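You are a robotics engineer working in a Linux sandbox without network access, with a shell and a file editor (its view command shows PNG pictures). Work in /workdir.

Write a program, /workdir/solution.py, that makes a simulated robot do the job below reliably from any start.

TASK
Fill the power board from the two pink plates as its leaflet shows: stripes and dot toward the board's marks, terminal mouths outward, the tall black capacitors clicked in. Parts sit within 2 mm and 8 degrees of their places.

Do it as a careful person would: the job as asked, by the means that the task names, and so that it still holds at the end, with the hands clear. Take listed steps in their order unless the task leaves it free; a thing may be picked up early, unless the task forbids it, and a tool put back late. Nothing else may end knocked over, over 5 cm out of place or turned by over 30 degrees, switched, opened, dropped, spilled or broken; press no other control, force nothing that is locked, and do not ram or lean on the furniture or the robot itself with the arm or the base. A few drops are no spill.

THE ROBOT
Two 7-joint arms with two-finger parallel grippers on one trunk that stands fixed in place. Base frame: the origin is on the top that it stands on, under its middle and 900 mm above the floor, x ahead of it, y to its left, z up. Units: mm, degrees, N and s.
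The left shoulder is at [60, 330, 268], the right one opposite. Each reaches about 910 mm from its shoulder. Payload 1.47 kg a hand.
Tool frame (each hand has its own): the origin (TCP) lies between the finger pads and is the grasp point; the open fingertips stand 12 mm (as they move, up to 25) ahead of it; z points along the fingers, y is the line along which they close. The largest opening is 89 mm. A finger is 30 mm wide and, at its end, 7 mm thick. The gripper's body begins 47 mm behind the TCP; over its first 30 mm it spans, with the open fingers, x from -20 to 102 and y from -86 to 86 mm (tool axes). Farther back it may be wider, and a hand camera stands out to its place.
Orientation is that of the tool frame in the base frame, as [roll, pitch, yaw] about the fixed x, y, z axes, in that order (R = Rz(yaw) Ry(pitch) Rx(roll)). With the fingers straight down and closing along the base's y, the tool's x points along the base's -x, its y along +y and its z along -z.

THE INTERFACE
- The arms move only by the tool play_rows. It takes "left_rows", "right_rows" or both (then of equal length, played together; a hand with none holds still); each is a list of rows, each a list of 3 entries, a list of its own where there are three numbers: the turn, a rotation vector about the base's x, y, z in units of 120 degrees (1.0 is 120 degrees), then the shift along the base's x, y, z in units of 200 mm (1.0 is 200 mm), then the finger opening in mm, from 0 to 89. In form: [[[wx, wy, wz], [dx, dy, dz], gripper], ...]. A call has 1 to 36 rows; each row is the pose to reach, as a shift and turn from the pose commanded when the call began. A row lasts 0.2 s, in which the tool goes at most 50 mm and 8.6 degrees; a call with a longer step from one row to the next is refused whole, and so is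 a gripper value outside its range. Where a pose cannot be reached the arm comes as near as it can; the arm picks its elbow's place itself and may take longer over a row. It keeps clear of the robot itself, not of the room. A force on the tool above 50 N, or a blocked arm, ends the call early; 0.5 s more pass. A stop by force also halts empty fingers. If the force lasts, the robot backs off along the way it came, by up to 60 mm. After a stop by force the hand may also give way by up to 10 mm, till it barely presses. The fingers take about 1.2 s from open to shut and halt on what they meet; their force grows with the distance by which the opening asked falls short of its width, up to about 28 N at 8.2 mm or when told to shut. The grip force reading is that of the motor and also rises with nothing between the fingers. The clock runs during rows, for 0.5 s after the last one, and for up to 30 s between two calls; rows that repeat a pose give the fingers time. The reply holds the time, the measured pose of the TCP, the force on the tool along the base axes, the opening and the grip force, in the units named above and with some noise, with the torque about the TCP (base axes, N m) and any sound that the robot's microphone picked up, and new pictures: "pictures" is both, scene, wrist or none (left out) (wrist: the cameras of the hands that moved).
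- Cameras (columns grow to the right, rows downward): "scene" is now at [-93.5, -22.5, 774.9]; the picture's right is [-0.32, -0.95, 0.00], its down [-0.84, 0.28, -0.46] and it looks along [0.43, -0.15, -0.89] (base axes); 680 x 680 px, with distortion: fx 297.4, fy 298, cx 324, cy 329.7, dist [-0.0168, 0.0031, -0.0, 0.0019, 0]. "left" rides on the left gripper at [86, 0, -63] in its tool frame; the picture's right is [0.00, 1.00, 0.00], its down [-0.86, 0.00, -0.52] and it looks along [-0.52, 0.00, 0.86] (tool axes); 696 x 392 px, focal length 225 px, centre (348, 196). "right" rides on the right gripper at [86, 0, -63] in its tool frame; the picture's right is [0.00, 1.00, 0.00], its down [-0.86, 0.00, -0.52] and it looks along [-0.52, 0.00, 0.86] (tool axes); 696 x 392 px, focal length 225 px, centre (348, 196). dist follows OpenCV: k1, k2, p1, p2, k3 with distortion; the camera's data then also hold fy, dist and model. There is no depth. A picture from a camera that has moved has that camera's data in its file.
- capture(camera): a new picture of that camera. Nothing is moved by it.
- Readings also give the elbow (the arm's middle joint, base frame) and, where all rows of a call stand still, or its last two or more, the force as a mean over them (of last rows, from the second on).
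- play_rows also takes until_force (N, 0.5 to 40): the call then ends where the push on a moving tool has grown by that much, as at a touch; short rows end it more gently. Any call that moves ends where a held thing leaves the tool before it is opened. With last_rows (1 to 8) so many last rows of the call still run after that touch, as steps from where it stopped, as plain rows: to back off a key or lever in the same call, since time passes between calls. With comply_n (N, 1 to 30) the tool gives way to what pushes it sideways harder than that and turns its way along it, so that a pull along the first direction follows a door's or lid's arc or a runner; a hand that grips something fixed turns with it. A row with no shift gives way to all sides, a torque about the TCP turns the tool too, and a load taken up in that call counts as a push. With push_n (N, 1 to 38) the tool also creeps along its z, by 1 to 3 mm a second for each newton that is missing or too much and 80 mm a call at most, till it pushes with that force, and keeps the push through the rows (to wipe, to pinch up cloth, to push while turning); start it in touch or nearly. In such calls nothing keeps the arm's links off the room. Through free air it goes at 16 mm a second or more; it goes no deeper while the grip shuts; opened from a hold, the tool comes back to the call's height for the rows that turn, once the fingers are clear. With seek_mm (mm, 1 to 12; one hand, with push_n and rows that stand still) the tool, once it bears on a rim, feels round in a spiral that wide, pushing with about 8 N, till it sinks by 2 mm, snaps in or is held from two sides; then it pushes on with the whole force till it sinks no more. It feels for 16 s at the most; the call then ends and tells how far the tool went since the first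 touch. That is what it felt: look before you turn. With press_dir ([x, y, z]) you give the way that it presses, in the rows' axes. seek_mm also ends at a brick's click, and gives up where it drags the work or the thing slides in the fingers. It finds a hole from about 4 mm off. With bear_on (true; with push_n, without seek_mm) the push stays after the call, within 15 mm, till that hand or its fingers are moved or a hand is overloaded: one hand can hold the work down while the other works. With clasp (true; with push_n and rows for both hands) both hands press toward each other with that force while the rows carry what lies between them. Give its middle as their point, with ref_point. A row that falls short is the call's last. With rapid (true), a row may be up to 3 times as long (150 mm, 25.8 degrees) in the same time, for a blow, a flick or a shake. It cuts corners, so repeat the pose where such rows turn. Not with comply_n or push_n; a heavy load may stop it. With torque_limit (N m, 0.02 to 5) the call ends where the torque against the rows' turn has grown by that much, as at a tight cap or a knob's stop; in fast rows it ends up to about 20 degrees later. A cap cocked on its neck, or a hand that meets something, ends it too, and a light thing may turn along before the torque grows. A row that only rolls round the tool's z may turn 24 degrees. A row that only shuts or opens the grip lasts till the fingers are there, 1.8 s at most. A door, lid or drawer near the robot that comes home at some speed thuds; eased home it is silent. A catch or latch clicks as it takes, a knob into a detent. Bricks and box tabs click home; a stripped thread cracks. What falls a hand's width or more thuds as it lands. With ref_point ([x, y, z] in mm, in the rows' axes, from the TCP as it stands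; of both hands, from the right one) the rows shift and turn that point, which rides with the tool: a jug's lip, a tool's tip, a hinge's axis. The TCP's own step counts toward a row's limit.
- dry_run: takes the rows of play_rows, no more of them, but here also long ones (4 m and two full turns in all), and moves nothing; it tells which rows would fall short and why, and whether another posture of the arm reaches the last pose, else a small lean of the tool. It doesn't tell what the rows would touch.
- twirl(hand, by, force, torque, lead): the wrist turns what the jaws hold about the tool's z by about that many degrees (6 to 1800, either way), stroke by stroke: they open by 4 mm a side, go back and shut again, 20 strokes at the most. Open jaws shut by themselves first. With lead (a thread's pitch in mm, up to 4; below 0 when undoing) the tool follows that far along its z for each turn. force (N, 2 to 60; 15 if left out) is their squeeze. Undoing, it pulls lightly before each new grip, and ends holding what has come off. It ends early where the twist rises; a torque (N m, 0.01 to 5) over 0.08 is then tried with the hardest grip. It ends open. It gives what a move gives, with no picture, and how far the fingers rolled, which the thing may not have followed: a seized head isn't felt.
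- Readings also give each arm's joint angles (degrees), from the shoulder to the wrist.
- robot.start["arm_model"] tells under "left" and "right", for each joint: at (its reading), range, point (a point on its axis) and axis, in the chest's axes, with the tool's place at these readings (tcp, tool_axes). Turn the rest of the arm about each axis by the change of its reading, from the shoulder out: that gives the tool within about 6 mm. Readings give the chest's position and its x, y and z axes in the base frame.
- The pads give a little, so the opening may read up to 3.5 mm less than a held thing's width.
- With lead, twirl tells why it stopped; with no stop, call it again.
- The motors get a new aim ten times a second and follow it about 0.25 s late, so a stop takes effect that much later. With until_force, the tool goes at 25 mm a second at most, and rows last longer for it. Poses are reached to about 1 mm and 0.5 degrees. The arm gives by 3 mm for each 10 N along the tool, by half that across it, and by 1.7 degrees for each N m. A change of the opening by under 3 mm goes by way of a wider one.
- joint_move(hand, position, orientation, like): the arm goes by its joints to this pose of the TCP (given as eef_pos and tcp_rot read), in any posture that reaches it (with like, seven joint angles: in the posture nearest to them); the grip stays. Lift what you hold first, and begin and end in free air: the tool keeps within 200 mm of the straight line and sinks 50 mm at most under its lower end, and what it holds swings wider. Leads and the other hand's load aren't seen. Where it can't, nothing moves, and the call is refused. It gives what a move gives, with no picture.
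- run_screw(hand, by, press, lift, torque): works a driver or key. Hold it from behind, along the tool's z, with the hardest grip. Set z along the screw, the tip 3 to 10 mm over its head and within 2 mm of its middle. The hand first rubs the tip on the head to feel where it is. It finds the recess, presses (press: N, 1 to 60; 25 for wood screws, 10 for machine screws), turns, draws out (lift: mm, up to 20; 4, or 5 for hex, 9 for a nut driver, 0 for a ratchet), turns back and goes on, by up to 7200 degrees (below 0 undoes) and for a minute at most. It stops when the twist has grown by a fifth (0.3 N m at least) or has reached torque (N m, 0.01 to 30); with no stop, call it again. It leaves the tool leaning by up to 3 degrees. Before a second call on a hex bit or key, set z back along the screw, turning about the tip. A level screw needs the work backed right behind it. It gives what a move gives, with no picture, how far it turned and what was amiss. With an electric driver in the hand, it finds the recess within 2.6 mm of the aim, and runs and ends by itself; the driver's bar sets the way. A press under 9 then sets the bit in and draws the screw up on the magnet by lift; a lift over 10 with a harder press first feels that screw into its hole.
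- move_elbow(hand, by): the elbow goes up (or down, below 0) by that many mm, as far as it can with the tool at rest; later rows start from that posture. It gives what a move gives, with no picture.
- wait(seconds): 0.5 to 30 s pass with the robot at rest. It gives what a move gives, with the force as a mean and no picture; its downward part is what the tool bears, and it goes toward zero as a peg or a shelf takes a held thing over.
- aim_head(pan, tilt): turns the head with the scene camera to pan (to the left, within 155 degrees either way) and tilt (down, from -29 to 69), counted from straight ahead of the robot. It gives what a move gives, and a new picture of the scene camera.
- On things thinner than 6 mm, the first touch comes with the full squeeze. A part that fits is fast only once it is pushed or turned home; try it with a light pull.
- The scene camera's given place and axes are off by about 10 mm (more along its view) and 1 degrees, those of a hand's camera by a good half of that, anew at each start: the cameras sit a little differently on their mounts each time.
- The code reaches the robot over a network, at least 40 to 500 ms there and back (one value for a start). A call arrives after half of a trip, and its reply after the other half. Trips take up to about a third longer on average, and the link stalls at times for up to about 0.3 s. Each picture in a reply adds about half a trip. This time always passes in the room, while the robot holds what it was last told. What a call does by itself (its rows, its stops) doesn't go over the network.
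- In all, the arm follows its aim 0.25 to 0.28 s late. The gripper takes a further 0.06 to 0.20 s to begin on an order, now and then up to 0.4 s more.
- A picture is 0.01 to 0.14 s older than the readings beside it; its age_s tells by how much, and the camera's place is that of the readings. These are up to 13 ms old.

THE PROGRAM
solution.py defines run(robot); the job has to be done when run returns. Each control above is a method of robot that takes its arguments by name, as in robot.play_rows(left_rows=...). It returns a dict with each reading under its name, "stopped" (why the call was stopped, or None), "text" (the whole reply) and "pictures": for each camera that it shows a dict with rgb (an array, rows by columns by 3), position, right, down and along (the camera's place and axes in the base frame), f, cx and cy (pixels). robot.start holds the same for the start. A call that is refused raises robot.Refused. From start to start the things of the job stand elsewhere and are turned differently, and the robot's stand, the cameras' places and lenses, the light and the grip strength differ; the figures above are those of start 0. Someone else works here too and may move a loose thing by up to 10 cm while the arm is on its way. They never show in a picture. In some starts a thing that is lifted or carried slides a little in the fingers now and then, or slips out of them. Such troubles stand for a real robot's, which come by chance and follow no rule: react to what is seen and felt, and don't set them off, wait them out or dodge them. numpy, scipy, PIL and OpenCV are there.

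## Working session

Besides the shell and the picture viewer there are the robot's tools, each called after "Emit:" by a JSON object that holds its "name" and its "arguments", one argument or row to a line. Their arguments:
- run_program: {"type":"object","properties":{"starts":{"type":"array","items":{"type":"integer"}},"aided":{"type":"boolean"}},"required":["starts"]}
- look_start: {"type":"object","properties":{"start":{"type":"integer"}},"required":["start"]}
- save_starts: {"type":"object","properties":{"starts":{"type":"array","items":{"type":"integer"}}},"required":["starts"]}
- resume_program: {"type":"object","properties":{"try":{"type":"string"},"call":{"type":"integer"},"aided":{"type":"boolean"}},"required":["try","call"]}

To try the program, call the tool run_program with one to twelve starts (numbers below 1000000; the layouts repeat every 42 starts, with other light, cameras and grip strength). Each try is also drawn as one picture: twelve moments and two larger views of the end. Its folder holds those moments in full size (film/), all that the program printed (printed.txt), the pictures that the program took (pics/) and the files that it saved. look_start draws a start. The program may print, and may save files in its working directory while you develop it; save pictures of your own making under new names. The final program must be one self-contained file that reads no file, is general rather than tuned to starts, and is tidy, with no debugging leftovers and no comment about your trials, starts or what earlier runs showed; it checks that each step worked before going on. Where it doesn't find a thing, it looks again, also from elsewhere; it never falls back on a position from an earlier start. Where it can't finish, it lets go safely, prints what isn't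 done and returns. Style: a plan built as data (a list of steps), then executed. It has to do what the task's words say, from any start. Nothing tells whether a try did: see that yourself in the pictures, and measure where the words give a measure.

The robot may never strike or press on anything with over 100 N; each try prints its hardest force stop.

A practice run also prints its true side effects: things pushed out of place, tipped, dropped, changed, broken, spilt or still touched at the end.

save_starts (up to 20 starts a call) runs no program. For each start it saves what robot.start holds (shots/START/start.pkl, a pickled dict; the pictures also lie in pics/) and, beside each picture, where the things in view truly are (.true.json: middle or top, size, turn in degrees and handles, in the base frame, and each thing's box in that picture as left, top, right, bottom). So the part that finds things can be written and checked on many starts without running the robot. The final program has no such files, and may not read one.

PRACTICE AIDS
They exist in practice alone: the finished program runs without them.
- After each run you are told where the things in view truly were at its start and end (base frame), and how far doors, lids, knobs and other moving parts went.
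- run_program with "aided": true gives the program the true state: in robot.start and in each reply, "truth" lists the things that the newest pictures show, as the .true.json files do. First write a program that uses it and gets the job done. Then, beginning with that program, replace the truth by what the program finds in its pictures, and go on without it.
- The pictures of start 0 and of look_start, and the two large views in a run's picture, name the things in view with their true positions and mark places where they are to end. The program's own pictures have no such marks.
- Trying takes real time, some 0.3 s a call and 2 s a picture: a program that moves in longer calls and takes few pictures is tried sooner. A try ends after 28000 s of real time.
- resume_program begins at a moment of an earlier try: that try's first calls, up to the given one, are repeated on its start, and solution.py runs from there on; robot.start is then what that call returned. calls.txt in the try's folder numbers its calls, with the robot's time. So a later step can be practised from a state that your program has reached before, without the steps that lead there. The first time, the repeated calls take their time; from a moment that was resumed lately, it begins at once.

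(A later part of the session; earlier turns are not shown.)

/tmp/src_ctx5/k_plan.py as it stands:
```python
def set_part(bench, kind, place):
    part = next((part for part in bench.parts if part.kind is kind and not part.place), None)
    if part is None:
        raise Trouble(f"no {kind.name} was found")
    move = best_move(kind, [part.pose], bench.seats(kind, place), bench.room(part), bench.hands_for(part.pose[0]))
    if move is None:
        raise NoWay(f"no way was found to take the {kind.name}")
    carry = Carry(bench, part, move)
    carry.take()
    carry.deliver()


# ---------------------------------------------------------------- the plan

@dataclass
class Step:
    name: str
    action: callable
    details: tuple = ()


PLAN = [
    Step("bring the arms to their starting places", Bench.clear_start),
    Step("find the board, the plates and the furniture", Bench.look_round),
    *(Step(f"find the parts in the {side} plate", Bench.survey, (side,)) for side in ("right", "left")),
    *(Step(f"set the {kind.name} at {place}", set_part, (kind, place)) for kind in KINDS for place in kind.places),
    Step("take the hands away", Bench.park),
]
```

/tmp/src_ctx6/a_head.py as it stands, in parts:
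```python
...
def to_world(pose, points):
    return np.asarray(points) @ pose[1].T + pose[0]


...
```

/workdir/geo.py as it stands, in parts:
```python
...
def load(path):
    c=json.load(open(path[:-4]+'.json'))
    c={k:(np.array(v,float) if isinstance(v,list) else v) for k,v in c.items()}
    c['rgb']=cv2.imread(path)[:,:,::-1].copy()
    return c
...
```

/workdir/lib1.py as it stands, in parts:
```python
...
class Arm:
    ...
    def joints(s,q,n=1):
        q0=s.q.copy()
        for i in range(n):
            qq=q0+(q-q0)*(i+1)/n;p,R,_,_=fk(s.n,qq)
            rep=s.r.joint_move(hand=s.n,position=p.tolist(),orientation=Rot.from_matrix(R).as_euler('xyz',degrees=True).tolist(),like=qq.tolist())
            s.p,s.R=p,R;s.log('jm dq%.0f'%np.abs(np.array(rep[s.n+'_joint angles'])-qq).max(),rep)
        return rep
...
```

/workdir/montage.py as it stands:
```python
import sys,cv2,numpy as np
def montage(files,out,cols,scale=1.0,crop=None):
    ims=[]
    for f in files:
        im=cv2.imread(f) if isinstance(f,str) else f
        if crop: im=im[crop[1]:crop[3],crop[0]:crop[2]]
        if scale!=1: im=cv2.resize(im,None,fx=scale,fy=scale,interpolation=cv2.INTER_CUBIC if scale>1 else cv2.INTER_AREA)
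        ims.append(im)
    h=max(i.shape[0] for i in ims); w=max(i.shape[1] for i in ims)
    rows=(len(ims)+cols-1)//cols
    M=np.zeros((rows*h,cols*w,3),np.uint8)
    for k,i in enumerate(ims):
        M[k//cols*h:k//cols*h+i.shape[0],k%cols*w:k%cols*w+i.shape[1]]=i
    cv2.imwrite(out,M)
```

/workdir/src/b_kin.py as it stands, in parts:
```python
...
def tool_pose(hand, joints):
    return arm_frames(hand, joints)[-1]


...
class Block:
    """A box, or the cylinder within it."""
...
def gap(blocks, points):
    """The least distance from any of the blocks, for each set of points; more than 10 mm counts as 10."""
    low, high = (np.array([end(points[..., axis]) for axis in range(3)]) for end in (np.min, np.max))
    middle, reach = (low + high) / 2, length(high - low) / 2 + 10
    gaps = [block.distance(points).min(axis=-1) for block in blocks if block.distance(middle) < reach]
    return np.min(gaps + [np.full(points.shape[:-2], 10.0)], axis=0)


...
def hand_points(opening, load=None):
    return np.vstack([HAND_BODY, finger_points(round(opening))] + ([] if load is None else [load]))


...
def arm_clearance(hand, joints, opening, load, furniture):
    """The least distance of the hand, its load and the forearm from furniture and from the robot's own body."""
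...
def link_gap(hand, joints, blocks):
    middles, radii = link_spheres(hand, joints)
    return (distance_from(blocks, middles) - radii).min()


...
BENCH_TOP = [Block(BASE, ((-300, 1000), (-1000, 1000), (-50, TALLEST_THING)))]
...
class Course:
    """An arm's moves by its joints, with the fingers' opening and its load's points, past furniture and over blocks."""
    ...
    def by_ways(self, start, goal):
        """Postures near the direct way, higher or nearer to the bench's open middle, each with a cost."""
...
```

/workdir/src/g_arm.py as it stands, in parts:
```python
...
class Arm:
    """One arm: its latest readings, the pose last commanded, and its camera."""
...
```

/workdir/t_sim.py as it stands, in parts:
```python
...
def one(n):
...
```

```bash
cd /workdir; cat src/j_carry.py src/k_plan.py
```

```text
# ---------------------------------------------------------------- carrying a part

# How far a part may be from where it is thought to sit in the fingers: across them, along their closing, and upward.
GRIPPED = np.array([2, 1, 0.05, 0.1, 0.1, 5])
CARRIED = np.array([0.5, 0.5, 0.05, 0.3, 0.6, 1.5])
SLID = np.array([0.15, 0.3, 4, 0.3, 1.2, 1.5])


class Carry:
    """One move of a part: the hand takes it, brings it over its target, lowers it and lets go."""

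    def __init__(self, bench, part, move):
        self.bench, self.part, self.kind, self.hold = bench, part, part.kind, move.hold
        self.aim_at(move.target)
        self.arm = bench.use(move.hand)
        self.held, self.slant, self.share = invert(move.hold.tool), False, 0.0
        self.just_checked = bench.checked

    def run(self):
        self.bench.checked = False
        try:
            self.take()
            self.deliver()
        except Trouble:
            self.give_up()
            raise

    def aim_at(self, pose):
        self.place = self.bench.place_of(self.kind, pose)
        self.goal = compose(invert(self.bench.board), pose) if self.place else pose

    @property
    def target(self):
        return compose(self.bench.board, self.goal) if self.place else self.goal

    def tool_for(self, pose):
        return compose(pose, invert(self.held))

    def height(self):
        """Of the held part over its target."""
        return compose(self.arm.pose, self.held)[0][2] - self.target[0][2]

    def is_holding(self):
        return self.arm.load is not None and abs(self.arm.opening - self.hold.width) < 3

    def low_height(self, pose):
        return carrying_height(to_world(pose, self.kind.hull), self.bench.skyline(self.part))

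    @contextmanager
    def trying(self, pose):
        """If what is done within fails, this hand is not to come to a part at that pose in the same way again."""
        try:
            yield
        except Trouble:
            if self.arm.load is None or self.is_holding():
                self.bench.barred.append((self.arm.hand, compose(pose, self.hold.tool)))
            raise

    def hover_over(self, pose):
        """Go to where a free way down begins that brings the hand to the part at that pose."""
        loaded = self.arm.load is not None
        ways = ways_to(self.arm.hand, self.tool_for(pose), self.hold.opening, to_world(self.held, self.kind.hull),
                       self.bench.room(self.part), self.arm.joints, loaded, self.low_height(pose) if loaded else HOVER,
                       strict=False)
        with self.trying(pose):
            way = next(ways, None)
            if way is None:
                raise NoWay(f"there is no room for the hand at the {self.kind.name}")
            self.slant = way.slant
            self.arm.travel(chain([way.joints], (other.joints for other in ways if other.slant == way.slant)),
                            self.bench.skyline(self.part) if loaded else BENCH_TOP)

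    def lift(self, height):
        start = self.arm.aim
        self.arm.glide(shifted(start, Z * PINS_FREE), step=4)
        self.arm.glide(shifted(start, lift_offset(start[1], height, self.slant)), step=15)

    def measure_held(self, view, doubt=CARRIED):
        """See how the part sits in the fingers; it is taken to have slid only if it does not fit as it was."""
        if not self.is_holding():
            raise Trouble(f"the {self.kind.name} is not between the fingers")
        closing = view.tool[1][:, 1]
        across = np.cross(closing, Z) / length(np.cross(closing, Z))
        part, axes = Part(self.kind, compose(view.tool, self.held)), np.c_[across, closing, np.cross(across, closing)]
        pose, share = fit_part([view], part, doubt, self.bench.others(self.part), axes)
        if doubt is CARRIED and (length(pose[0] - part.pose[0]) > 1.5 or share < self.share - 0.12):
            slid = fit_part([view], part, SLID, self.bench.others(self.part), axes)
            pose, share = slid if slid[1] > share - 0.03 else (pose, share)
        if share < self.share - 0.4:
            raise Trouble(f"the {self.kind.name} has turned in the fingers")
        if share > 0.45:
            self.held, self.share = compose(invert(view.tool), pose), share
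            self.arm.load = to_world(self.held, self.kind.hull)

    def find_from_above(self, view):
        """Whether the part shows where it is thought to be; if its edges are clear, they give its pose."""
        others = self.bench.others(self.part)
        pose, share = fit_part([view], self.part, STANDING, others, np.eye(3))
        if length(pose[0] - self.part.pose[0]) > (4 if share > 0.6 else 8):
            return False
        shown = is_shown([view], Part(self.kind, pose), share, others)
        if shown and share > 0.6:
            self.part.pose = pose
        return shown

    def take(self):
        arm, part = self.arm, self.part
        arm.move(grip=self.hold.opening)
        self.hover_over(part.pose)
        if not self.find_from_above(arm.look()):
            raise Trouble(f"the {self.kind.name} is not where it was")
        tool = self.tool_for(part.pose)
        with self.trying(part.pose):
            arm.glide(shifted(tool, Z * PINS_FREE), step=12, until_force=10)
            arm.glide(tool, step=4, until_force=10)
            arm.move(grip=0, rest=2)
            if self.hold.rough and arm.opening > self.hold.width / 3:
                self.hold = replace(self.hold, width=arm.opening)
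            if abs(arm.opening - self.hold.width) > 3:
                arm.move(grip=self.hold.opening, rest=1)
                raise Trouble(f"the fingers did not get hold of the {self.kind.name}")
        part.place, self.held = None, compose(invert(arm.pose), part.pose)
        arm.load = to_world(self.held, self.kind.hull)
        self.measure_held(arm.look(), GRIPPED)
        self.lift(self.low_height(part.pose))
        self.measure_held(arm.look())

    def line_up(self, height, twist=0.0):
        """Bring the part to that height right over its target, by a new picture of both."""
        view = self.arm.look()
        self.measure_held(view)
        should_show = self.height() > 20 and view.pose[1][2, 2] < -0.75 and not self.just_checked
        if self.place and not self.bench.follow_board(view) and should_show:
            raise Trouble("the board is not where it was")
        self.arm.glide(shifted(self.tool_for(turned(self.target, twist)), Z * height), step=12, until_force=10)

    def press(self):
        self.arm.move(shifted(self.arm.aim, -Z * (self.height() + 4)), step=1.5, until_force=6)

    def push_in(self):
        """Lower the pins to their holes and feel for them; gives whether they went in."""
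        arm = self.arm
        arm.sounds.clear()
        self.press()
        if self.is_holding() and 1.5 < self.height() < PIN_LENGTH - 1:
            self.press()
        if self.is_holding() and self.height() > 3.2:
            arm.move(rest=3, push_n=12, seek_mm=4, press_dir=[0, 0, -1])
            arm.relax()
        if self.is_holding() and self.height() < 4.5 and self.awaits_click():
            arm.move(rest=8, push_n=25, press_dir=[0, 0, -1])
            arm.relax()
        return self.is_holding() and self.height() < 3.2 and (not self.awaits_click() or self.is_fast())

    def awaits_click(self):
        catches = [sound for sound in self.arm.sounds if sound in ("snap", "pop")]
        return self.kind.clicks and self.place is not None and catches[-1:] != ["snap"]

    def is_fast(self):
        """Whether the part stays where it is against a light pull."""
        start = self.arm.aim
        stopped = self.arm.move(shifted(start, Z * 4), step=0.7, until_force=2.5)
        fast = bool(stopped) and self.arm.force[2] < -1.5
        self.arm.move(start, step=2, until_force=6)
        return fast

    def insert(self):
        for twist in (0, 0, 7, -7, 14, -14) if self.kind.round else (0, 0, 2, -2):
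            self.line_up(PIN_LENGTH + 2.2, twist)
            if self.push_in():
                return
            self.arm.glide(shifted(self.arm.aim, Z * (PINS_FREE + 3 - self.height())), step=4)
        raise Trouble(f"the {self.kind.name} does not go into its holes")

    def deliver(self):
        self.hover_over(self.target)
        self.line_up(PINS_FREE)
        with self.trying(self.target):
            if self.bench.is_in_holes(self.target):
                self.insert()
            else:
                self.put_down(PINS_FREE + 6)
        self.let_go()

    def put_down(self, depth):
        self.arm.move(shifted(self.arm.aim, -Z * depth), step=max(1.5, depth / 30), until_force=4)

    def let_go(self):
        """Open, draw back, and see how the part has been left."""
        arm, bench, part = self.arm, self.bench, self.part
        drag = (compose(arm.pose, self.held)[0] - self.target[0]) * (1, 1, 0)
        arm.move(grip=self.hold.opening, rest=1)
        arm.load = None
        bench.forget(part)
        self.lift(HOVER)
        if self.place and part.sure:
            view = arm.look()
            if not bench.follow_board(view):
                bench.follow_board(view, shifted(bench.board, drag))
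            part.pose = self.target
            if self.find_from_above(view):
                part.place = bench.place_of(self.kind, part.pose)
                bench.parts.append(part)
                return
        if not examine(bench, self.kind, bench.on_floor(to_world(self.target, self.kind.middle)), [self.target]):
            raise Trouble(f"the {self.kind.name} did not stay as it was put")

    def give_up(self):
        """Leave nothing in the hand: bring the part back, or else set it down where it is."""
        arm = self.arm
        if self.is_holding():
            with suppress(Trouble):
                arm.rise(self.low_height(self.part.pose) + 20)
                self.aim_at(self.part.pose)
                self.deliver()
        if arm.load is not None:
            self.bench.forget(self.part)
            if arm.opening > 4:
                arm.relax()
                self.put_down(to_world(arm.pose, hand_points(arm.opening))[:, 2].min() - 1)
                arm.move(grip=min(arm.opening + 10, WIDE_OPEN), rest=2)
            arm.load = None


# ---------------------------------------------------------------- choosing the next move

MOST_MOVES = 7
STAGE_YAWS = range(0, 360, 20)
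HANDIEST_SPOT = np.array([280.0, -110, 0])


def clear_spots(bench, part, on_board=True):
    """Spots on the table, the plates or the board with room round them, where a part can be put down and taken anew."""
    room = bench.room(part)
    spots = bench.on_floor(grid(130, 330, 10).reshape(-1, 3) + HANDIEST_SPOT)
    rims = [abs(box_distance(to_local(floor.pose, spots), (*floor.ranges[:2], (-999, 999)))) for floor in room.floors[1:]]
    bases = [rod_distance(spots, top * (1, 1, 0), top, 110) for top in SHOULDER.values()]
    space = np.min([distance_from(room.furniture + room.things, spots + Z * 5), *rims, *bases], axis=0)
    space -= length(np.ptp(part.kind.hull, axis=0)) / 2
    usable = (space > 8) & (on_board | (spots[:, 2] < PLATE_HEIGHT + 2))
    merit = np.minimum(space, 35) - np.linalg.norm(spots - HANDIEST_SPOT, axis=1) / 8
    chosen = []
    for spot in spots[usable][np.argsort(-merit[usable])]:
        if len(chosen) < 8 and all(length(spot - other) > 55 for other in chosen):
            chosen.append(spot)
    return chosen


def stages(bench, part, on_board=True):
    """Where a part can be left on its way and has not been yet, as lists of poses with the same side on top."""
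    kind, up = part.kind, part.pose[1][2]
    turns = [turn for turn in (0, 180, 90, 270) if all(np.linalg.norm(kind.tips - tip, axis=1).min() < 0.1
                                                       for tip in kind.tips @ rot_z(turn).T)]
    ups = [side for side in rest_ups(kind) if side[2] > -0.5 or not (kind.round or kind is CHOKE)]
    if kind.round and abs(up[2]) < 0.7:
        ups = [rot_z(np.degrees(np.arctan2(up[1], up[0]))) @ side for side in ups]
    spots = clear_spots(bench, part, on_board)
    stops = [[turned(hole, turn) for turn in turns] for hole in bench.free_holes(kind)
             if on_board or hole[0][2] < PLATE_HEIGHT + 2]
    stops += [[rest_pose(kind, side, spot, yaw) for spot, yaw in product(spots, STAGE_YAWS)]
              for side in sorted(ups, key=lambda side: -2 * side[2] - side @ up)]
    return [poses for stop in stops if (poses := unlike(stop, bench.staged + [part.pose]))]


def unlike(poses, others):
    return [pose for pose in poses
            if all(length(pose[0] - other[0]) > 25 or angle_between(pose[1], other[1]) > 30 for other in others)]


def tipped(kind, pose, up):
    """A pose at rest tipped a little toward that direction being on top; let go, the part settles by itself."""
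    rotation = pose[1] @ rot_vec(14 * np.cross(up, pose[1][2]))
    place = about_middle(kind, pose, rotation)[0]
    return place + Z * (to_world(pose, kind.hull)[:, 2].min() - to_world((place, rotation), kind.hull)[:, 2].min()), rotation


def staging_move(bench, part, starts, targets):
    """A move of a part from one of the starts to one of the targets; what is laid down is not turned all the way."""
    if targets[0][1][2, 2] < 0.9:
        targets = [tipped(part.kind, target, starts[0][1][2]) for target in targets]
    return best_move(part.kind, starts, targets, bench.room(part), bench.hands_for(starts[0][0]))


def good_starts(bench, part, stop, goals):
    """A few poses of a stop from which one move leads to any of the goals."""
    for goal in goals:
        poses = stop
        for _ in range(3):
            move = poses and staging_move(bench, part, poses, goal)
            if not move:
                break
            yield move.start
            poses = unlike(poses, [move.start])


def moves_toward(bench, part, seats):
    """Moves that bring a part to one of the seats, and then such that leave one more move to do, two more, and so on."""
    yield staging_move(bench, part, [part.pose], seats)
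    goals, stops = [seats], stages(bench, part)
    while goals:
        nearer, farther = [], []
        for stop in stops:
            start = None
            for start in good_starts(bench, part, stop, goals):
                yield staging_move(bench, part, [part.pose], [start])
            (nearer if start else farther).append(stop)
        turned_over = [stop for stop in nearer if stop[0][1][2] @ part.pose[1][2] < 0.95]
        yield from (staging_move(bench, part, [part.pose], stop) for stop in turned_over)
        goals, stops = nearer, farther


def rough_move(bench, part):
    """A move to a clear spot with the fingers across the part in any direction that they have room for, or None."""
    points = to_world(part.pose, np.vstack([part.kind.tips] + [solid.corners for solid in part.solids]))
    body, moves = to_world(part.pose, part.kind.hull), []
    targets = [flat_pose(*spot, yaw) for spot in clear_spots(bench, part) for yaw in STAGE_YAWS[::3]]
    for yaw in range(0, 180, 15):
        low, high = (end(points @ rot_z(yaw), axis=0) for end in (np.min, np.max))
        frame = flat_pose(*rot_z(yaw) @ np.r_[(low + high)[:2] / 2, low[2]], yaw)
        along, width, height = high - low
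        lump = Lump(to_local(frame, body), {90: Span(width, along / 4, 0.2 * height, 0.8 * height)})
        move = targets and best_move(lump, [frame], targets, bench.room(part), bench.hands_for(frame[0]))
        if move:
            inner = compose(invert(frame), part.pose)
            hold = replace(move.hold, tool=compose(invert(inner), move.hold.tool), rough=True)
            moves.append(Move(move.hand, hold, part.pose, compose(move.target, inner), move.cost + width / 2))
    return min(moves, key=lambda move: move.cost, default=None)


def move_aside(bench, part):
    """A move that takes a part out of the way, or None."""
    moves = (staging_move(bench, part, [part.pose], stop) for stop in stages(bench, part, on_board=False))
    return next(filter(None, moves), None) or rough_move(bench, part)


def hindrance(bench, part, pose):
    """A part nearby that leaves the hand no room at a part with that pose, or None."""
    near = sorted(bench.others(part), key=lambda other: block_of(other).distance(to_world(pose, part.kind.hull)).min())
    for count in range(min(len(near), 5) + 1):
        if best_move(part.kind, [pose], [pose], bench.room(part, *near[:count]), bench.hands_for(pose[0])):
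            return near[count - 1] if count else None
    return None


def next_move(bench, kind, place):
    """A part and its move that bring the filling of a place nearer; parts that have fallen come first."""
    parts = sorted((part for part in bench.parts if part.kind is kind and not part.place),
                   key=lambda part: bench.is_in_holes(part.pose))
    if not parts:
        raise Trouble(f"no {kind.name} was found")
    seats = bench.seats(kind, place)

    def choices():
        blocker = hindrance(bench, parts[0], seats[0])
        yield blocker, blocker and move_aside(bench, blocker)
        for part in parts:
            if kind.clicks and not part.sure:
                for hole in bench.free_holes(kind):
                    yield part, staging_move(bench, part, [part.pose], [hole, turned(hole, 180)])
            if best_move(kind, [part.pose], [part.pose], bench.room(part), bench.hands_for(part.pose[0])):
                yield from ((part, move) for move in moves_toward(bench, part, seats))
        for part in parts:
            blocker = hindrance(bench, part, part.pose)
            yield blocker, blocker and move_aside(bench, blocker)
            yield part, rough_move(bench, part)

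    for part, move in choices():
        if move:
            return part, move
    bench.barred, bench.staged = [], []
    raise Trouble(f"no way was found to bring the {kind.name} to its place")


def set_part(bench, kind, place):
    for _ in range(MOST_MOVES):
        part, move = next_move(bench, kind, place)
        Carry(bench, part, move).run()
        if bench.is_set(place):
            bench.staged.clear()
            return
        if not bench.is_in_holes(move.target):
            bench.staged.append(move.target)
    raise Trouble(f"the {kind.name} did not get to its place")


# ---------------------------------------------------------------- the plan

@dataclass(eq=False)
class Step:
    """An action on the bench. Without a check it is done once it has gone well, and later steps depend on it."""
    name: str
    action: callable
    check: callable = None
    tries: int = 3


def setting(kind, place):
    return Step(f"set the {kind.name} at {place}", lambda bench: set_part(bench, kind, place),
                lambda bench: bench.is_set(place), tries=6)


PLAN = [
    Step("bring the arms to their starting places", Bench.clear_start),
    Step("find the board, the plates and the furniture", Bench.look_round),
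    Step("find the parts in the right plate", lambda bench: bench.survey("right")),
    Step("find the parts in the left plate", lambda bench: bench.survey("left")),
    Step("keep pictures of the bench", Bench.remember),
    Step("take stock after a trouble", take_stock, lambda bench: not bench.in_doubt, tries=8),
    *(setting(kind, place) for kind in KINDS for place in kind.places),
    Step("check the filled board", take_stock, lambda bench: bench.checked),
    Step("take the hands away", Bench.park, lambda bench: bench.working is None),
]


def run(robot):
    """Always do the first step of the plan that is not done, so that what comes undone is made good in order."""
    bench, done, failures = Bench(robot), set(), Counter()

    def undone():
        return [step for step in PLAN if not (step.check(bench) if step.check else step in done)]

    while step := next((step for step in undone() if failures[step] < step.tries or not step.check), None):
        if failures[step] == step.tries:
            break
        try:
            step.action(bench)
            done.add(step)
        except Trouble as trouble:
            print(f"Trouble in '{step.name}': {trouble}")
            failures[step] += 1
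            bench.back_off(trouble)
    print("\n".join(f"Not done: {step.name}" for step in undone()) or "The board is filled.")
```

```bash
cd /workdir; cat src/d_parts.py src/e_board.py; cat t_sim.py
```

```text
# ---------------------------------------------------------------- the parts

class Solid:
    """A convex prism: an outline drawn counter-clockwise, from `low` to `high` along the third axis of `frame`.

    Only `crisp` solids have edges to measure by; `tone` is 1 or -1 for a mark brighter or darker than all round it.
    """

    def __init__(self, outline, low, high, colour, frame=np.eye(3), crisp=True, tone=0):
        outline, n = np.asarray(outline, float), len(outline)
        sides = np.roll(outline, -1, axis=0) - outline
        outward = np.c_[sides[:, 1], -sides[:, 0], np.zeros(n)] / np.linalg.norm(sides, axis=1)[:, None]
        self.corners = np.vstack([np.c_[outline, np.full(n, level)] for level in (low, high)]) @ frame.T
        self.normals = np.vstack([outward, -Z, Z]) @ frame.T
        self.offsets = np.sum(self.normals * self.corners[[*range(n), 0, n]], axis=1)
        self.colour, self.tone = colour, tone
        # Rows of two corners and the two faces that meet between them.
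        edges = [(n + k, n + (k + 1) % n, k, n + 1) for k in range(n)]
        if high - low > 0.5:
            edges += [(k, (k + 1) % n, k, n) for k in range(n)] + [(k, n + k, k, (k - 1) % n) for k in range(n)]
        self.edges = np.array(edges if crisp else [], int).reshape(-1, 4)

    def placed(self, pose):
        solid = copy(self)
        solid.corners, solid.normals = to_world(pose, self.corners), self.normals @ pose[1].T
        solid.offsets = self.offsets + solid.normals @ pose[0]
        return solid

    def entry(self, origin, rays):
        """The multiple of each ray at which it enters the solid; infinite where it misses."""
        pace = rays @ self.normals.T
        reach = (self.offsets - self.normals @ origin) / np.where(np.abs(pace) < 1e-9, 1e-9, pace)
        enters = np.where(pace < 0, reach, -np.inf).max(axis=-1)
        leaves = np.where(pace >= 0, reach, np.inf).min(axis=-1)
        return np.where((enters < leaves) & (enters > 0), enters, np.inf)


def rect(width, depth, u=0.0, v=0.0):
    return np.array([(-1, -1), (1, -1), (1, 1), (-1, 1)]) * (width / 2, depth / 2) + (u, v)


def arc(radius, angles):
    return radius * np.c_[np.cos(np.radians(angles)), np.sin(np.radians(angles))]


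def disc(radius, u=0.0, v=0.0, sides=28):
    return arc(radius, np.arange(sides) * 360 / sides) + (u, v)


def mark(outline, level, colour, **options):
    return Solid(outline, level - 0.1, level + 0.05, colour, **options)


FRONT = np.array([X, Z, -Y]).T


def bridge_solids():
    return [Solid(rect(18.3, 18.3), 0, 10.2, "black"), mark(disc(2.65, -5, -5, 12), 10.2, "red", tone=1),
            mark(rect(14, 2.6, 0, 4), 10.2, "white", crisp=False)]


def terminal_solids(colour, ways):
    solids = [Solid(rect(10 * ways - 0.65, 13.5), 0, 18.1, colour)]
    for u in (np.arange(ways) - (ways - 1) / 2) * 10:
        screw = mark(disc(2.75, u, 1.05, 12), 18.1, "white", crisp=colour != "grey")
        solids += [screw, mark(rect(5.2, 3.8, u, 7.7), 6.75, "dark", frame=FRONT, tone=-1)]
    return solids


def relay_solids():
    return [Solid(rect(28.2, 12.4), 0, 20.2, "orange"), mark(rect(4, 11, -10.5), 20.2, "black", tone=-1)]


def fuse_solids():
    return [Solid(disc(6.9), 0, 17.9, "black"), Solid(disc(6.0), 17.9, 25.0, "brown"),
            mark(rect(10.5, 1.3), 25.0, "black", tone=-1)]


def can_solids(colour, radius, height, lid):
    stripe = np.vstack([arc(radius + 0.2, np.linspace(-35, 35, 5)), arc(lid + 0.5, [35, -35])])
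    return [Solid(disc(radius), 0, height, colour), Solid(stripe, 0, height + 0.1, "white"),
            mark(disc(lid), height + 0.1, "white", tone=1)]


def transformer_solids():
    return [Solid(rect(42.8, 36.25), 0, 20.8, "blue"), Solid(rect(30.3, 26.5), 20.8, 32.2, "blue"),
            mark(rect(26.3, 9.2, 0, -6.9), 32.2, "white", tone=1)]


def choke_solids():
    solids = [Solid(rect(27.4, 17.6), 0, 2.6, "black")]
    for angle in range(0, 360, 30):
        frame = rot_y(angle)
        wound = 30 < angle % 180 < 150
        along, across = 16 * frame[2, 0], 16 * frame[2, 2]
        solids.append(Solid(disc(4.5 + 0.6 * wound, 0, across + 9.5, 10), along - 3.6, along + 3.6,
                            "copper" if wound else "yellow", frame=frame @ np.array([Y, Z, X]).T, crisp=False))
    return solids


def regulator_solids():
    fins, back = np.linspace(-16.75, 16.75, 7), rot_z(180) @ FRONT
    return [Solid(rect(34.8, 15.8), 0, 37.3, "mirror"), Solid(rect(9.4, 4.1, 0, -9.95), 9.8, 19.1, "black"),
            mark(rect(33, 13.6, 0, 1.1), 37.3, "steel", crisp=False),
            mark(rect(33, 33.8, 0, 20.4), 7.9, "steel", frame=back, crisp=False),
            mark(rect(34.8, 2.2, 0, -6.8), 37.4, "mirror", tone=1),
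            *(mark(rect(1.3, 13.6, u, 1.1), 37.4, "steel", tone=1) for u in fins),
            *(mark(rect(1.3, 33.8, u, 20.4), 7.95, "steel", frame=back, tone=1) for u in fins)]


PIN_LENGTH = 6.3


@dataclass
class Span:
    """Two opposite faces to grip: their distance, half their length, the heights between which they are gripped."""
    width: float
    half: float
    low: float
    high: float
    wider: tuple = None     # ranges of a piece that stands out beyond them


@dataclass(eq=False)
class Kind:
    """A kind of part. Its frame lies in the middle of its underside, turned as the board's frame when it is set."""
    name: str
    solids: list
    pins: list
    places: list
    spans: dict             # by the direction in the part's frame along which the fingers close
    two_way: bool = False   # may be set turned by half a turn
    clicks: bool = False
    pointer: tuple = None   # of a round part: points on the mark that tells its turn, and the mark's tone

    def __post_init__(self):
        corners = np.vstack([solid.corners for solid in self.solids])
        self.ranges = np.c_[corners.min(axis=0), corners.max(axis=0)]
        self.middle = self.ranges.mean(axis=1)
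        self.tips = np.array([(u, v, -PIN_LENGTH) for u, v in self.pins])
        self.round = self.pointer is not None
        body = box_points(*self.ranges, spacing=7.0)
        if self.round:
            body[:, :2] *= np.minimum(1, self.ranges[1, 1] / np.hypot(*body[:, :2].T).clip(1))[:, None]
        self.hull = np.vstack([body, self.tips])


@dataclass(eq=False)
class Part:
    kind: Kind
    pose: tuple
    sure: bool = True       # which way round it is
    place: tuple = None     # on the board, once it is set

    @property
    def solids(self):
        return self.kind.solids

    @property
    def middle(self):
        return to_world(self.pose, self.kind.middle)

    @property
    def upright(self):
        return self.pose[1][2, 2] > 0.9


@dataclass
class Assembly:
    """Solids that move as one."""
    solids: list
    pose: tuple


def pin_pair(half):
    return [(-half, 0), (half, 0)]


def round_spans(diameter, low, high):
    return {direction: Span(diameter, 0, low, high) for direction in (90, 60, 120, 0, 30, 150)}


FILM = Kind("film capacitor", [Solid(rect(25.5, 10.5), 0, 18.2, "yellow")], pin_pair(11.25), [(-84, -28), (-40, -28)],
            {90: Span(11, 13, 4, 18), 0: Span(26, 5, 4, 18)}, two_way=True)
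BRIDGE = Kind("bridge rectifier", bridge_solids(), list(product((-6, 6), (-6, 6))), [(-42, 8)],
              {90: Span(19, 9, 2, 10), 0: Span(19, 9, 2, 10)})
MAINS = Kind("mains terminal", terminal_solids("grey", 3), pin_pair(10), [(-70, -64)],
             {90: Span(14, 14, 4, 18), 0: Span(30, 7, 4, 18)})
TERMINAL = Kind("output terminal", terminal_solids("green", 2), pin_pair(5), [(22, -64), (76, -64)],
                {90: Span(14, 10, 4, 18), 0: Span(20, 7, 4, 18)})
RELAY = Kind("output relay", relay_solids(), [(-11, 3.75), (-11, -3.75), (10, 0)], [(22, -28), (76, -28)],
             {90: Span(13, 14, 4, 20), 0: Span(29, 6, 4, 20)})
FILTER = Kind("filter capacitor", can_solids("purple", 7.9, 24.2, 5.65), pin_pair(3.75), [(-4, 8), (29, 8), (62, 8)],
              round_spans(16, 6, 24), pointer=(np.c_[arc(7, np.arange(-36, 37, 3)), np.full(25, 24.2)], 1))
FUSE = Kind("fuse holder", fuse_solids(), pin_pair(3.75), [(94, 8)], round_spans(14, 5, 17), two_way=True,
            pointer=(np.c_[np.linspace(-4.5, 4.5, 13), np.zeros(13), np.full(13, 25.0)], -1))
TRANSFORMER = Kind("transformer", transformer_solids(), [(-7.5, 12.5), (7.5, 12.5), (-15, -12.5), (15, -12.5)],
                   [(-76, 52)], {90: Span(37, 21, 5, 21), 0: Span(44, 18, 5, 21)})
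CHOKE = Kind("ring choke", choke_solids(), list(product((-10, 10), (-6, 6))), [(-84, 8)],
             {90: Span(11, 12, 8, 28, ((-14, 14), (-9, 9), (0, 4))), 0: Span(28, 3, 10, 22)}, two_way=True)
REGULATOR = Kind("regulator", regulator_solids(), pin_pair(12.7), [(82, 52)],
                 {0: Span(35, 8, 15, 37), 90: Span(16, 17, 15, 37, ((-6, 6), (-13, -8), (0, 27)))})
SNAP_IN = Kind("snap-in capacitor", can_solids("black", 12.25, 39.6, 8.9), pin_pair(5), [(-14, 52), (30, 52)],
               round_spans(25, 15, 39), clicks=True,
               pointer=(np.c_[arc(11, np.arange(-36, 37, 3)), np.full(25, 39.6)], 1))
# In the order of the leaflet's steps.
KINDS = (FILM, BRIDGE, MAINS, TERMINAL, RELAY, FILTER, FUSE, TRANSFORMER, CHOKE, REGULATOR, SNAP_IN)


def rest_pose(kind, up, spot, yaw):
    """A part's pose on a level surface, with its middle over `spot` and the direction `up` of its frame on top.

    A part on its side points with its pins toward `yaw`.
    """
    first = X if abs(up[2]) > 0.5 else -Z
    rotation = rot_z(yaw) @ np.array([first, np.cross(up, first), up])
    depth = kind.ranges[1, 1] if kind.round and abs(up[2]) < 0.5 else -(kind.hull @ up).min()
    return spot - (rotation @ kind.middle) * (1, 1, 0) + Z * depth, rotation


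def rest_ups(kind):
    """The directions of a part's frame that can be on top when it rests on a level surface."""
    sides = [rot_z(angle)[:, 0] for angle in range(0, 360, 60 if kind.round else 90)]
    return sides + [-Z] + [Z] * (len(kind.pins) > 2)


# ---------------------------------------------------------------- finding the board

BOARD_HEIGHT = 19.0
PADS = np.array([(place[0] + u, place[1] + v, 0) for kind in KINDS for place in kind.places for u, v in kind.pins])


@lru_cache(maxsize=None)
def pad_templates(step):
    """A solder pad, a dark hole in a bright ring, as cameras of different sharpness show it."""
    radius = np.linalg.norm(grid(6.0, 6.0, step), axis=-1)
    ring = np.where(radius < 1.2, 0, np.where(radius < 2.4, 1, 0.15)).astype(np.float32)
    cut = round(3.0 / step)
    return [cv2.GaussianBlur(ring, (0, 0), blur / step)[cut:-cut, cut:-cut] for blur in (0.4, 0.65, 0.85)]


def pad_likeness(view, pixels, step):
    grey = view.sample(pixels).mean(axis=2)
    return np.max([cv2.matchTemplate(grey, template, cv2.TM_CCOEFF_NORMED) for template in pad_templates(step)], axis=0)


def spot_board(view, height):
    """The rough pose of the board anywhere in the picture, by the pattern of its pads; or None."""
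    points = grid(230, 260, 0.5) + view.on_level(view.centre, height)
    match, points = pad_likeness(view, view.project(points), 0.5), points[6:-6, 6:-6]
    peaks = (match == cv2.dilate(match, np.ones((9, 9)))) & (match > 0.7) & view.inside(view.project(points), 4)
    spots = points[peaks][np.argsort(-match[peaks])[:100], :2]
    if len(spots) < 6:
        return None
    best = (0, None, None)
    for yaw, scale in product(np.arange(0, 360, 1.5), (0.94, 0.97, 1.0, 1.03, 1.06)):
        middles = spots[:, None] - scale * (PADS @ rot_z(yaw).T)[None, :, :2]
        cells = np.floor((middles - middles.min(axis=(0, 1))) / 2.5).astype(int)
        votes = np.zeros(cells.max(axis=(0, 1)) + 2, np.float32)
        np.add.at(votes, (cells[..., 0], cells[..., 1]), 1)
        votes = votes[1:, 1:] + votes[:-1, 1:] + votes[1:, :-1] + votes[:-1, :-1]
        if votes.max() > best[0]:
            offset = cells - np.unravel_index(votes.argmax(), votes.shape)
            best = (votes.max(), yaw, np.nonzero(np.all((offset >= 0) & (offset <= 1), axis=-1)))
    count, yaw, (spot, pad) = best
    if count < max(6, 0.3 * min(len(spots), len(PADS))):
        return None
    seen = view.project(np.c_[spots[spot], np.full(len(spot), height)])
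    middle = np.median(spots[spot] - (PADS[pad] @ rot_z(yaw).T)[:, :2], axis=0)
    fit = least_squares(lambda x: (view.project(to_world(flat_pose(*x), PADS[pad])) - seen).ravel(),
                        [*middle, height, yaw], loss="soft_l1")
    return flat_pose(*fit.x)


def find_pads(view, board, search=2.0):
    """Which pads show near where the board's pose puts them, and at which pixels."""
    step = 0.2
    patch = grid(3.0 + search, 3.0 + search, step)
    found, pixels = [], []
    for index, pad in enumerate(PADS):
        where = view.project(to_world(board, pad + patch))
        if not view.inside(where).all():
            continue
        match = pad_likeness(view, where, step)
        row, col = np.unravel_index(match.argmax(), match.shape)
        if match[row, col] > 0.8 and 0 < min(row, col) and max(row, col) < len(match) - 1:
            fine = np.array([col + peak_offset(*match[row, col - 1:col + 2]),
                             row + peak_offset(*match[row - 1:row + 2, col])]) - len(match) // 2
            found.append(index)
            pixels.append(view.project(to_world(board, pad + np.r_[fine * step, 0])))
    return np.array(found, int), np.array(pixels).reshape(-1, 2)


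def calibrate(camera, sightings, board):
    """Fit the camera's mount and the board's pose to (view, pad numbers, pixels); gives the pose and the misfit."""
    def misfit(x):
        camera.error = x[3:]
        pose = flat_pose(x[0], x[1], BOARD_HEIGHT, x[2])
        seen = [(view.project(to_world(pose, PADS[pads])) - pixels).ravel() for view, pads, pixels in sightings]
        return np.concatenate(seen + [x[3:] / CAMERA_DOUBT * 0.5])

    x = least_squares(misfit, np.r_[board[0][:2], yaw_of(board[1]), camera.error], loss="soft_l1", f_scale=0.5).x
    return flat_pose(x[0], x[1], BOARD_HEIGHT, x[2]), float(np.std(misfit(x)[:-7]))


def track_board(view, board):
    """The board's pose in this view, starting from a pose within 2 mm; None if too few pads agree."""
    pads, pixels = find_pads(view, board)
    if len(pads) < 4:
        return None
    start = np.r_[board[0][:2], BOARD_HEIGHT, yaw_of(board[1])]

    def misfit(x):
        seen = (view.project(to_world(flat_pose(*x), PADS[pads])) - pixels).ravel()
        return np.r_[seen, (x - start) * [0.05, 0.05, 1.0, 1.0]]

    fit = least_squares(misfit, start, loss="soft_l1", f_scale=0.3)
    agree = np.linalg.norm(misfit(fit.x)[:-4].reshape(-1, 2), axis=1) < 0.7
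    return flat_pose(*fit.x) if agree.sum() >= max(4, 0.6 * len(pads)) else None


"""t_sim.py FIRST LAST [v]: random drops, the real planner/Carry/Arm on a kinematic stand-in robot"""
import sys,time,re
from layouts import *
import dev as M
from multiprocessing import Pool
class Fake:
    class Refused(Exception): pass
    def __init__(s):
        s.q={h:PARKED[h].copy() for h in PARKED};s.g={h:88. for h in PARKED};s.width=0;s.n=0;s.start=s.rep()
    def rep(s,stopped=None):
        r=dict(stopped=stopped,text='',time=0)
        for h,q in s.q.items():
            p=tool_pose(h,q);r.update({h+'_eef_pos':p[0],h+'_tcp_rot':Rotation.from_matrix(p[1]).as_euler('xyz',degrees=True),h+'_joint angles':q,h+'_grip_width':s.g[h],h+'_wrist_force':np.zeros(3)})
        return r
    def joint_move(s,hand,position,orientation,like): s.q[hand]=np.array(like);s.n+=1;return s.rep()
    def play_rows(s,**k):
        h='left' if 'left_rows' in k else 'right';p=tool_pose(h,s.q[h])
        for w,d,g in k[h+'_rows']:
            q=follow(h,s.q[h],(p[0]+np.array(d)*200,rot_vec(np.array(w)*120)@p[1]))
            if q is None: return s.rep('fell short')
            s.q[h]=q;s.g[h]=g if g else s.width
        return s.rep()
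def world(s):
    board,parts,plates=layout(s);r=Fake();b=Bench(r);b.board,b.parts,b.plates=board,parts,dict(zip(PARKED,plates));b.calibrated=set(PARKED)
    b.holes={'left':[Part(p.kind,p.pose) for p in parts[:7]],'right':[Part(p.kind,p.pose) for p in parts[7:]]};F=b.furniture;furnish(b,table_of(s));F[:]=b.furniture;b.furniture=F
    return b,r
Arm.look=lambda s:None
Carry.measure_held=lambda *a:None;Carry.find_from_above=lambda *a:True;Bench.follow_board=lambda *a:True
def _lu(s,height,twist=0): s.arm.glide(shifted(s.tool_for(s.target),Z*height))
Carry.line_up=_lu;Carry.insert=lambda s:s.line_up(0);Carry.put_down=lambda s,d:s.line_up(0)
RNG=[None];NOTE=[]
def _ex(b,kind,spot,expected=()):
    n=0
    for hand in b.hands_for(spot):
        b.use(hand);n=len(list(islice(b.views(spot+Z*10,CLOSE_VIEWS),3)))
        if n>1: break
    if n<2: NOTE.append('FEWVIEWS')
    p=expected[0];r=RNG[0]
    if not b.is_in_holes(p):
        up=p[1][2]
        up=up*(1,1,0)/length(up[:2]) if kind.round and abs(up[2])<.7 else max(rest_ups(kind),key=lambda u:u@up)
        ax=np.cross(p[1]@up,Z);R=rot_z(r.normal(0,2))@rot_vec(np.degrees(ax))@p[1];mid=b.on_floor(to_world(p,kind.middle))+np.r_[r.normal(0,1.2,2),0]
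        o=mid-(R@kind.middle)*(1,1,0);p=(o+Z*(mid[2]-to_world((o,R),kind.hull)[:,2].min()),R)
    b.parts.append(Part(kind,p,p[1][2,2]>.99,b.place_of(kind,p)));return True
M.examine=_ex
def scene(n):
    r=RNG[0]=np.random.default_rng(n);b,rob=world(n%42);steps=[(k,p) for k in KINDS for p in k.places];i=r.integers(len(steps))
    for kind,place in steps[:i]:
        p=next(p for p in b.parts if p.kind is kind and not p.place);p.pose,p.place=b.seats(kind,place)[0],place
    K,place=steps[i];p=next(p for p in b.parts if p.kind is K and not p.place);b.forget(p);seat=b.seats(K,place)[0];room=b.room()
    while True:
        f=r.uniform();spot=b.on_floor(p.pose[0]*f+seat[0]*(1-f)+np.r_[r.normal(0,35,2),0]);U=rest_ups(K)
        up=U[r.integers(6 if K.round else 4)] if r.random()<.78 else U[-1-r.integers(1+(len(K.pins)>2))]
        if K is CHOKE and up[2]<-.5: continue
        if K.round and abs(up[2])<.5: up=rot_z(r.uniform(0,60))@up
        pose=rest_pose(K,up,spot,r.uniform(0,360));H=to_world(pose,K.hull)
        if gap(room.things+room.floors+room.furniture,H)>-.3 and np.ptp(b.on_floor(H)[:,2])<1 and H[:,1].min()>b.table[0][1]: break
    b.parts.append(Part(K,pose,up[2]>.5));return b,rob,K,place
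def att(p):
    z=p[1][2,2];return 'up' if z>.9 else 'down' if z<-.9 else 'side'
def one(n):
    b,rob,K,place=scene(n);part=b.parts[-1];out=['%d %s %s %s'%(n,K.name[:9],att(part.pose),part.middle.round().astype(int))];t=time.time();NOTE.clear();cnt=[0]
    def run(s):
        m=s._m;p=s.part;rob.width=s.hold.width;cnt[0]+=1;lean=[np.degrees(np.arcsin(-compose(x,m.hold.tool)[1][2,0])) for x in (m.start,m.target)]
        out.append('ROUGH '*m.hold.rough+'%s%s %s(%d,%d c%.0f)'%('' if p.kind is K else '['+p.kind.name[:5]+']',m.hand[0],'SEAT' if s.place else 'hole' if b.is_in_holes(m.target) else att(m.target),*lean,m.cost));_run(s)
    Carry.run=run
    for k in range(4):
        try: set_part(b,K,place);break
        except Trouble as e: out.append('!'+str(e)[:34]);b.back_off(e)
    else: out.append('FAIL')
    return ' '.join(out+NOTE)+' %.0fs'%(time.time()-t),cnt[0]
_run=Carry.run;_ci=Carry.__init__
def _c(s,b,p,m): s._m=m;_ci(s,b,p,m)
Carry.__init__=_c
if __name__=='__main__':
    N=range(int(sys.argv[1]),int(sys.argv[2])) if len(sys.argv)==3 else [int(a) for a in sys.argv[2:]]
    for r,c in Pool(2).imap_unordered(one,N): print(r,flush=True)
```

```bash
cd /workdir; export OMP_NUM_THREADS=1 OPENBLAS_NUM_THREADS=1; cat dev.py layouts.py ed.py | head -90
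cat > t_route.py <<'E'
"""collect router failures"""
import pickle,sys
from t_sim import *
F=[]
_t=Arm.travel
def tr(s,choices,blocks=BENCH_TOP):
    ch=list(islice(choices,4))
    try: _t(s,ch,blocks)
    except NoWay:
        if ch: F.append((s.hand,s.opening,s.load,[(b.pose,b.ranges,b.round) for b in s.furniture],[(b.pose,b.ranges,b.round) for b in blocks],s.joints.copy(),ch))
        raise
Arm.travel=tr
def go(n):
    F.clear();r=one(n);return r[0],list(F)
if __name__=='__main__':
    A=[]
    for r,f in Pool(2).imap_unordered(go,[int(a) for a in sys.argv[1:]]): print(r,len(f),flush=True);A+=f
    pickle.dump(A,open('/tmp/routes.pkl','wb'))
E
timeout 560 python t_route.py 0 1 2 4 11
```

```text
import glob,pickle,numpy as np,cv2,time
exec(''.join(open(f).read() for f in sorted(glob.glob(__import__('os').environ.get('SRC','/workdir/src')+'/*.py'))))
KEY=dict(zip('film bridge mains term relay filter fuse transformer choke reg snap'.split(),KINDS))
from montage import montage
np.set_printoptions(precision=2,suppress=True,linewidth=170)
def loadv(run,i,cam=None):
    d=pickle.load(open(glob.glob(f'/workdir/runs/{run}*/view{i:03d}.pkl')[0],'rb'))
    v=View(d,d['tool'],d['opening'],cam or Camera(np.r_[d['error'],0][:7]));v.hand=d['hand'];v.time=d['time'];return v
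def crop(v,P,half=30,size=240,gain=1.3,draw=None):
    c=v.project(np.array(P,float));s=half*v.focal/to_local(v.pose,P)[2]
    k=size/2/s
    M=np.array([[-k,0,size/2+k*c[0]],[0,-k,size/2+k*c[1]]])
    im=cv2.warpAffine(np.clip(v.rgb*gain,0,255).astype(np.uint8)[:,:,::-1].copy(),M,(size,size),flags=cv2.INTER_CUBIC)
    for pts,col in (draw or []):
        for p in np.reshape(pts,(-1,2)): cv2.circle(im,tuple(np.round((M@np.r_[p,1])*16).astype(int)),12,col,-1,cv2.LINE_AA,4)
    return im
def lv(run,i):
    v=loadv(run,i);v.camera.pink=pickle.load(open(glob.glob(f'/workdir/runs/{run}*/view{i:03d}.pkl')[0],'rb'))['pink'];return v
def traits(v,P):
    v.colours;logs=np.log(v.rgb*(PINK/v.camera.pink)+15);T=np.dstack([logs[...,0]-logs[...,1],logs[...,2]-logs[...,1],logs.mean(2)])
    p=np.round(v.project(P)).astype(int);return T[p[:,1].clip(0,391),p[:,0].clip(0,695)]
from dev import *
import json
LP=[('transformer',0,0,0),('reg',1,-72,270),('choke',-54,0,270),('bridge',-54,-72,0),('film',-100,0,270),('film',-100,-72,0),('mains',-146,-38,270)]
RP=[('fuse',0,0,0),('term',0,48,90),('term',0,96,270),('relay',46,16,270),('relay',46,86,90),('filter',94,0,180),('filter',94,48,90),('filter',94,96,270),('snap',144.5,24,0),('snap',144.5,84,90)]
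def truths(s):
    T={}
    for f in glob.glob(f'/workdir/shots/{s%42}/pics/*.true.json'):
        for t in json.load(open(f))['things']: T[t['name']]=t
    return T
def layout(s):
    T=truths(s);g=lambda n,z:flat_pose(*T[n]['centre'][:2],z,T[n]['yaw'])
    parts=[Part(KEY[k],compose(g(n,12),flat_pose(x,y,0,a))) for n,P in (('potted transformer',LP),('upright fuse holder',RP)) for k,x,y,a in P]
    plates=[Block(g('potted transformer',12),((-176,31),(-107,31),(-12,0))),Block(g('upright fuse holder',12),((-31,175),(-21,117),(-12,0)))]
    return g('solder pallet',19),parts,plates
def plan_pic(board,parts,plates,extra=(),k=0.33):
    im=np.full((int(620*k),int(1100*k),3),255,np.uint8)
    px=lambda P:np.round(np.c_[(450-P[:,1])*k,(560-P[:,0])*k]).astype(np.int32)
    def box(pose,r,c):
        cv2.polylines(im,[px(to_world(pose,[(r[0][a],r[1][b],0) for a,b in((0,0),(1,0),(1,1),(0,1))]))],True,c,1)
    box(board,((-129,129),(-98,98)),(0,128,0))
    for p in plates: box(p.pose,p.ranges,(150,100,255))
    for p in parts: box(p.pose,p.kind.ranges,(0,0,0))
    
    for c,r in(((60,330),64),((60,-330),64),((10,0),60)): cv2.circle(im,tuple(px(np.array([c]))[0]),int(r*k),(128,128,128),1)
    for e in extra: cv2.circle(im,tuple(px(np.array([e[:2]]))[0]),3,(0,0,255),-1)
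    cv2.rectangle(im,(0,0),(im.shape[1]-1,im.shape[0]-1),(0,0,0));return im

def table_of(s):
    k=s%42;return flat_pose(-48-50*(k in DX),-580+50*(k in DY),0,0)
DX,DY=(21,),(14,33)
def furnish(b,table,leaf=None):
    b.table=table;foot,heading=leaf or (to_world(table,(515,280,0)),np.eye(3))
    pieces=[(table,r) for r in SHELF]+[((foot,heading@rot_y(30)),LEAFLET)]
    b.furniture=MAST+[Block(p,np.add(r,(-2,2))) for p,r in pieces]
def sub(f,a,b):
    f='/workdir/src/'+f+'.py';s=open(f).read();assert s.count(a)==1,(f,a[:80],s.count(a));open(f,'w').write(s.replace(a,b))
def swap(f,first,last,b):
    """replace from the line starting with `first` up to (not including) `last`"""
    f='/workdir/src/'+f+'.py';s=open(f).read();assert s.count(first)==1,(f,first,s.count(first));i=s.index(first);j=s.index(last,i+1) if last else len(s);open(f,'w').write(s[:i]+b+s[j:])
1 filter ca side [ 346 -289   27] r SEAT(-50,39 c18) !the right arm has no free way r SEAT(0,0 c3) !the right arm has no free way r SEAT(-5,-5 c3) 34s 2
0 regulator down [ 350 -209   38] l side(20,-55 c11) !the left arm has no free way r side(29,-46 c19) !the right arm has no free way !no regulator was found !no regulator was found FAIL 43s 2
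2 regulator side [ 333 -313   29] l side(-20,-20 c18) r SEAT(-65,25 c16) !the right arm has no free way l hole(-60,29 c11) !the left arm has no free way l hole(-45,45 c14) l SEAT(0,0 c2) 31s 2
11 bridge re side [ 277 -126   28] l hole(25,-65 c15) !the left arm has no free way r hole(25,-65 c23) !the right arm has no free way !no bridge rectifier was found !no bridge rectifier was found FAIL 20s 2
4 transform side [406 -16  18] r side(20,20 c10) !the right arm has no free way r down(-45,31 c15) !the right arm has no free way r down(-40,36 c18) !the right arm has no free way l down(24,-51 c9) r side(-54,21 c13) !the right arm has no free way FAIL 131s 4
```

```bash
cd /workdir; export OMP_NUM_THREADS=1 OPENBLAS_NUM_THREADS=1
cat > t_route2.py <<'E'
import pickle
from dev import *
A=pickle.load(open('/tmp/routes.pkl','rb'))
def course(a): return Course(a[0],a[1],a[2],[Block(*b) for b in a[3]],[Block(*b) for b in a[4]])
def parts(c,q):
    P=to_world(tool_pose(c.hand,q),hand_points(c.opening,c.load));low=P[P[:,2]<max(90,P[:,2].min()+1)]
    return np.array([gap(c.blocks,low),link_gap(c.hand,q,c.blocks),arm_clearance(c.hand,q,c.opening,c.load,c.furniture)-5]).round(0)
if __name__=='__main__':
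  for a in A:
    c=course(a);s=a[5];g=a[6][0]
    print(a[0],a[2] is not None,len(a[6]),'s',s.round(),tool_pose(c.hand,s)[0].round(),parts(c,s),'\n      g',g.round(),tool_pose(c.hand,g)[0].round(),parts(c,g),'vias',len(list(c.by_ways(s,g))))
E
python t_route2.py
```

```text
right False 1 s [-32.  62.  95. 132. -63. 115.   4.] [ 331. -179.  113.] [ 10. 156.  71.] 
      g [ -66.    8.    0.  112. -160.  -66.    0.] [ 276. -600.  223.] [ 10. 299. 155.] vias 84
right False 4 s [-32.  62.  95. 132. -63. 115.   4.] [ 331. -179.  113.] [ 10. 156.  71.] 
      g [-126.  -16.   91.  139. -156.  -43.   32.] [ 302. -444.  102.] [ 10. 189.  66.] vias 84
left False 4 s [-33. -37.  -2. 141.   0.  76.  56.] [301. 496. 279.] [ 10. 366. 149.] 
      g [ 27.  32.  33. 103.   2.  42. 112.] [ 356. -200.  117.] [ 10. 193.  27.] vias 109
right False 1 s [  56.   36.  -15.  117. -156.  -75.    4.] [ 171. -116.   96.] [  8. 102.   0.] 
      g [ -66.    8.    0.  112. -160.  -66.    0.] [ 276. -600.  223.] [ 10. 299. 155.] vias 84
right False 4 s [ -66.    8.    0.  112. -160.  -66.    0.] [ 276. -600.  223.] [ 10. 299. 155.] 
      g [-149.   81.  -76.  158. -145.  -33. -104.] [ 153. -126.   87.] [ 3. 66. 30.] vias 65
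left False 4 s [-33. -37.  -2. 141.   0.  76.  56.] [301. 496. 279.] [ 10. 366. 149.] 
      g [150.  54. -58. 110. -11.  66. 120.] [ 154. -126.   89.] [ 3. 82. 24.] vias 103
left True 4 s [ 10.  41.  52. 105. -11.  60.  68.] [ 297. -125.   80.] [ 10. 175.  37.] 
      g [-15. -72. 109. 169.  -2. -17. 100.] [312.  35.  83.] [ 10. 122.  10.] vias 53
right False 1 s [  10.   81.   85.  134. -119.  138.  144.] [312.  35.  98.] [10. 77. -3.] 
      g [ -66.    8.    0.  112. -160.  -66.    0.] [ 276. -600.  223.] [ 10. 299. 155.] vias 48
right False 4 s [ -66.    8.    0.  112. -160.  -66.    0.] [ 276. -600.  223.] [ 10. 299. 155.] 
      g [  88.   51.  -54.   87. -158.  -59.   80.] [388.   2.  91.] [  5. 167.   2.] vias 94
right False 4 s [ -66.    8.    0.  112. -160.  -66.    0.] [ 276. -600.  223.] [ 10. 299. 155.] 
      g [  -2.   93.   98.  117. -111.  140.  148.] [400. -10.  92.] [  5. 124.   3.] vias 70
right False 4 s [ -66.    8.    0.  112. -160.  -66.    0.] [ 276. -600.  223.] [ 10. 299. 155.] 
      g [  -2.   96.  101.  117. -111.  139.  148.] [391.  -1.  91.] [  4. 116.   8.] vias 69
right False 4 s [ -66.    8.    0.  112. -160.  -66.    0.] [ 276. -600.  223.] [ 10. 299. 155.] 
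      g [  69.   54.  -18.   93. -156.  -92.    0.] [162. -52.  90.] [ 3. 57. 17.] vias 68
```

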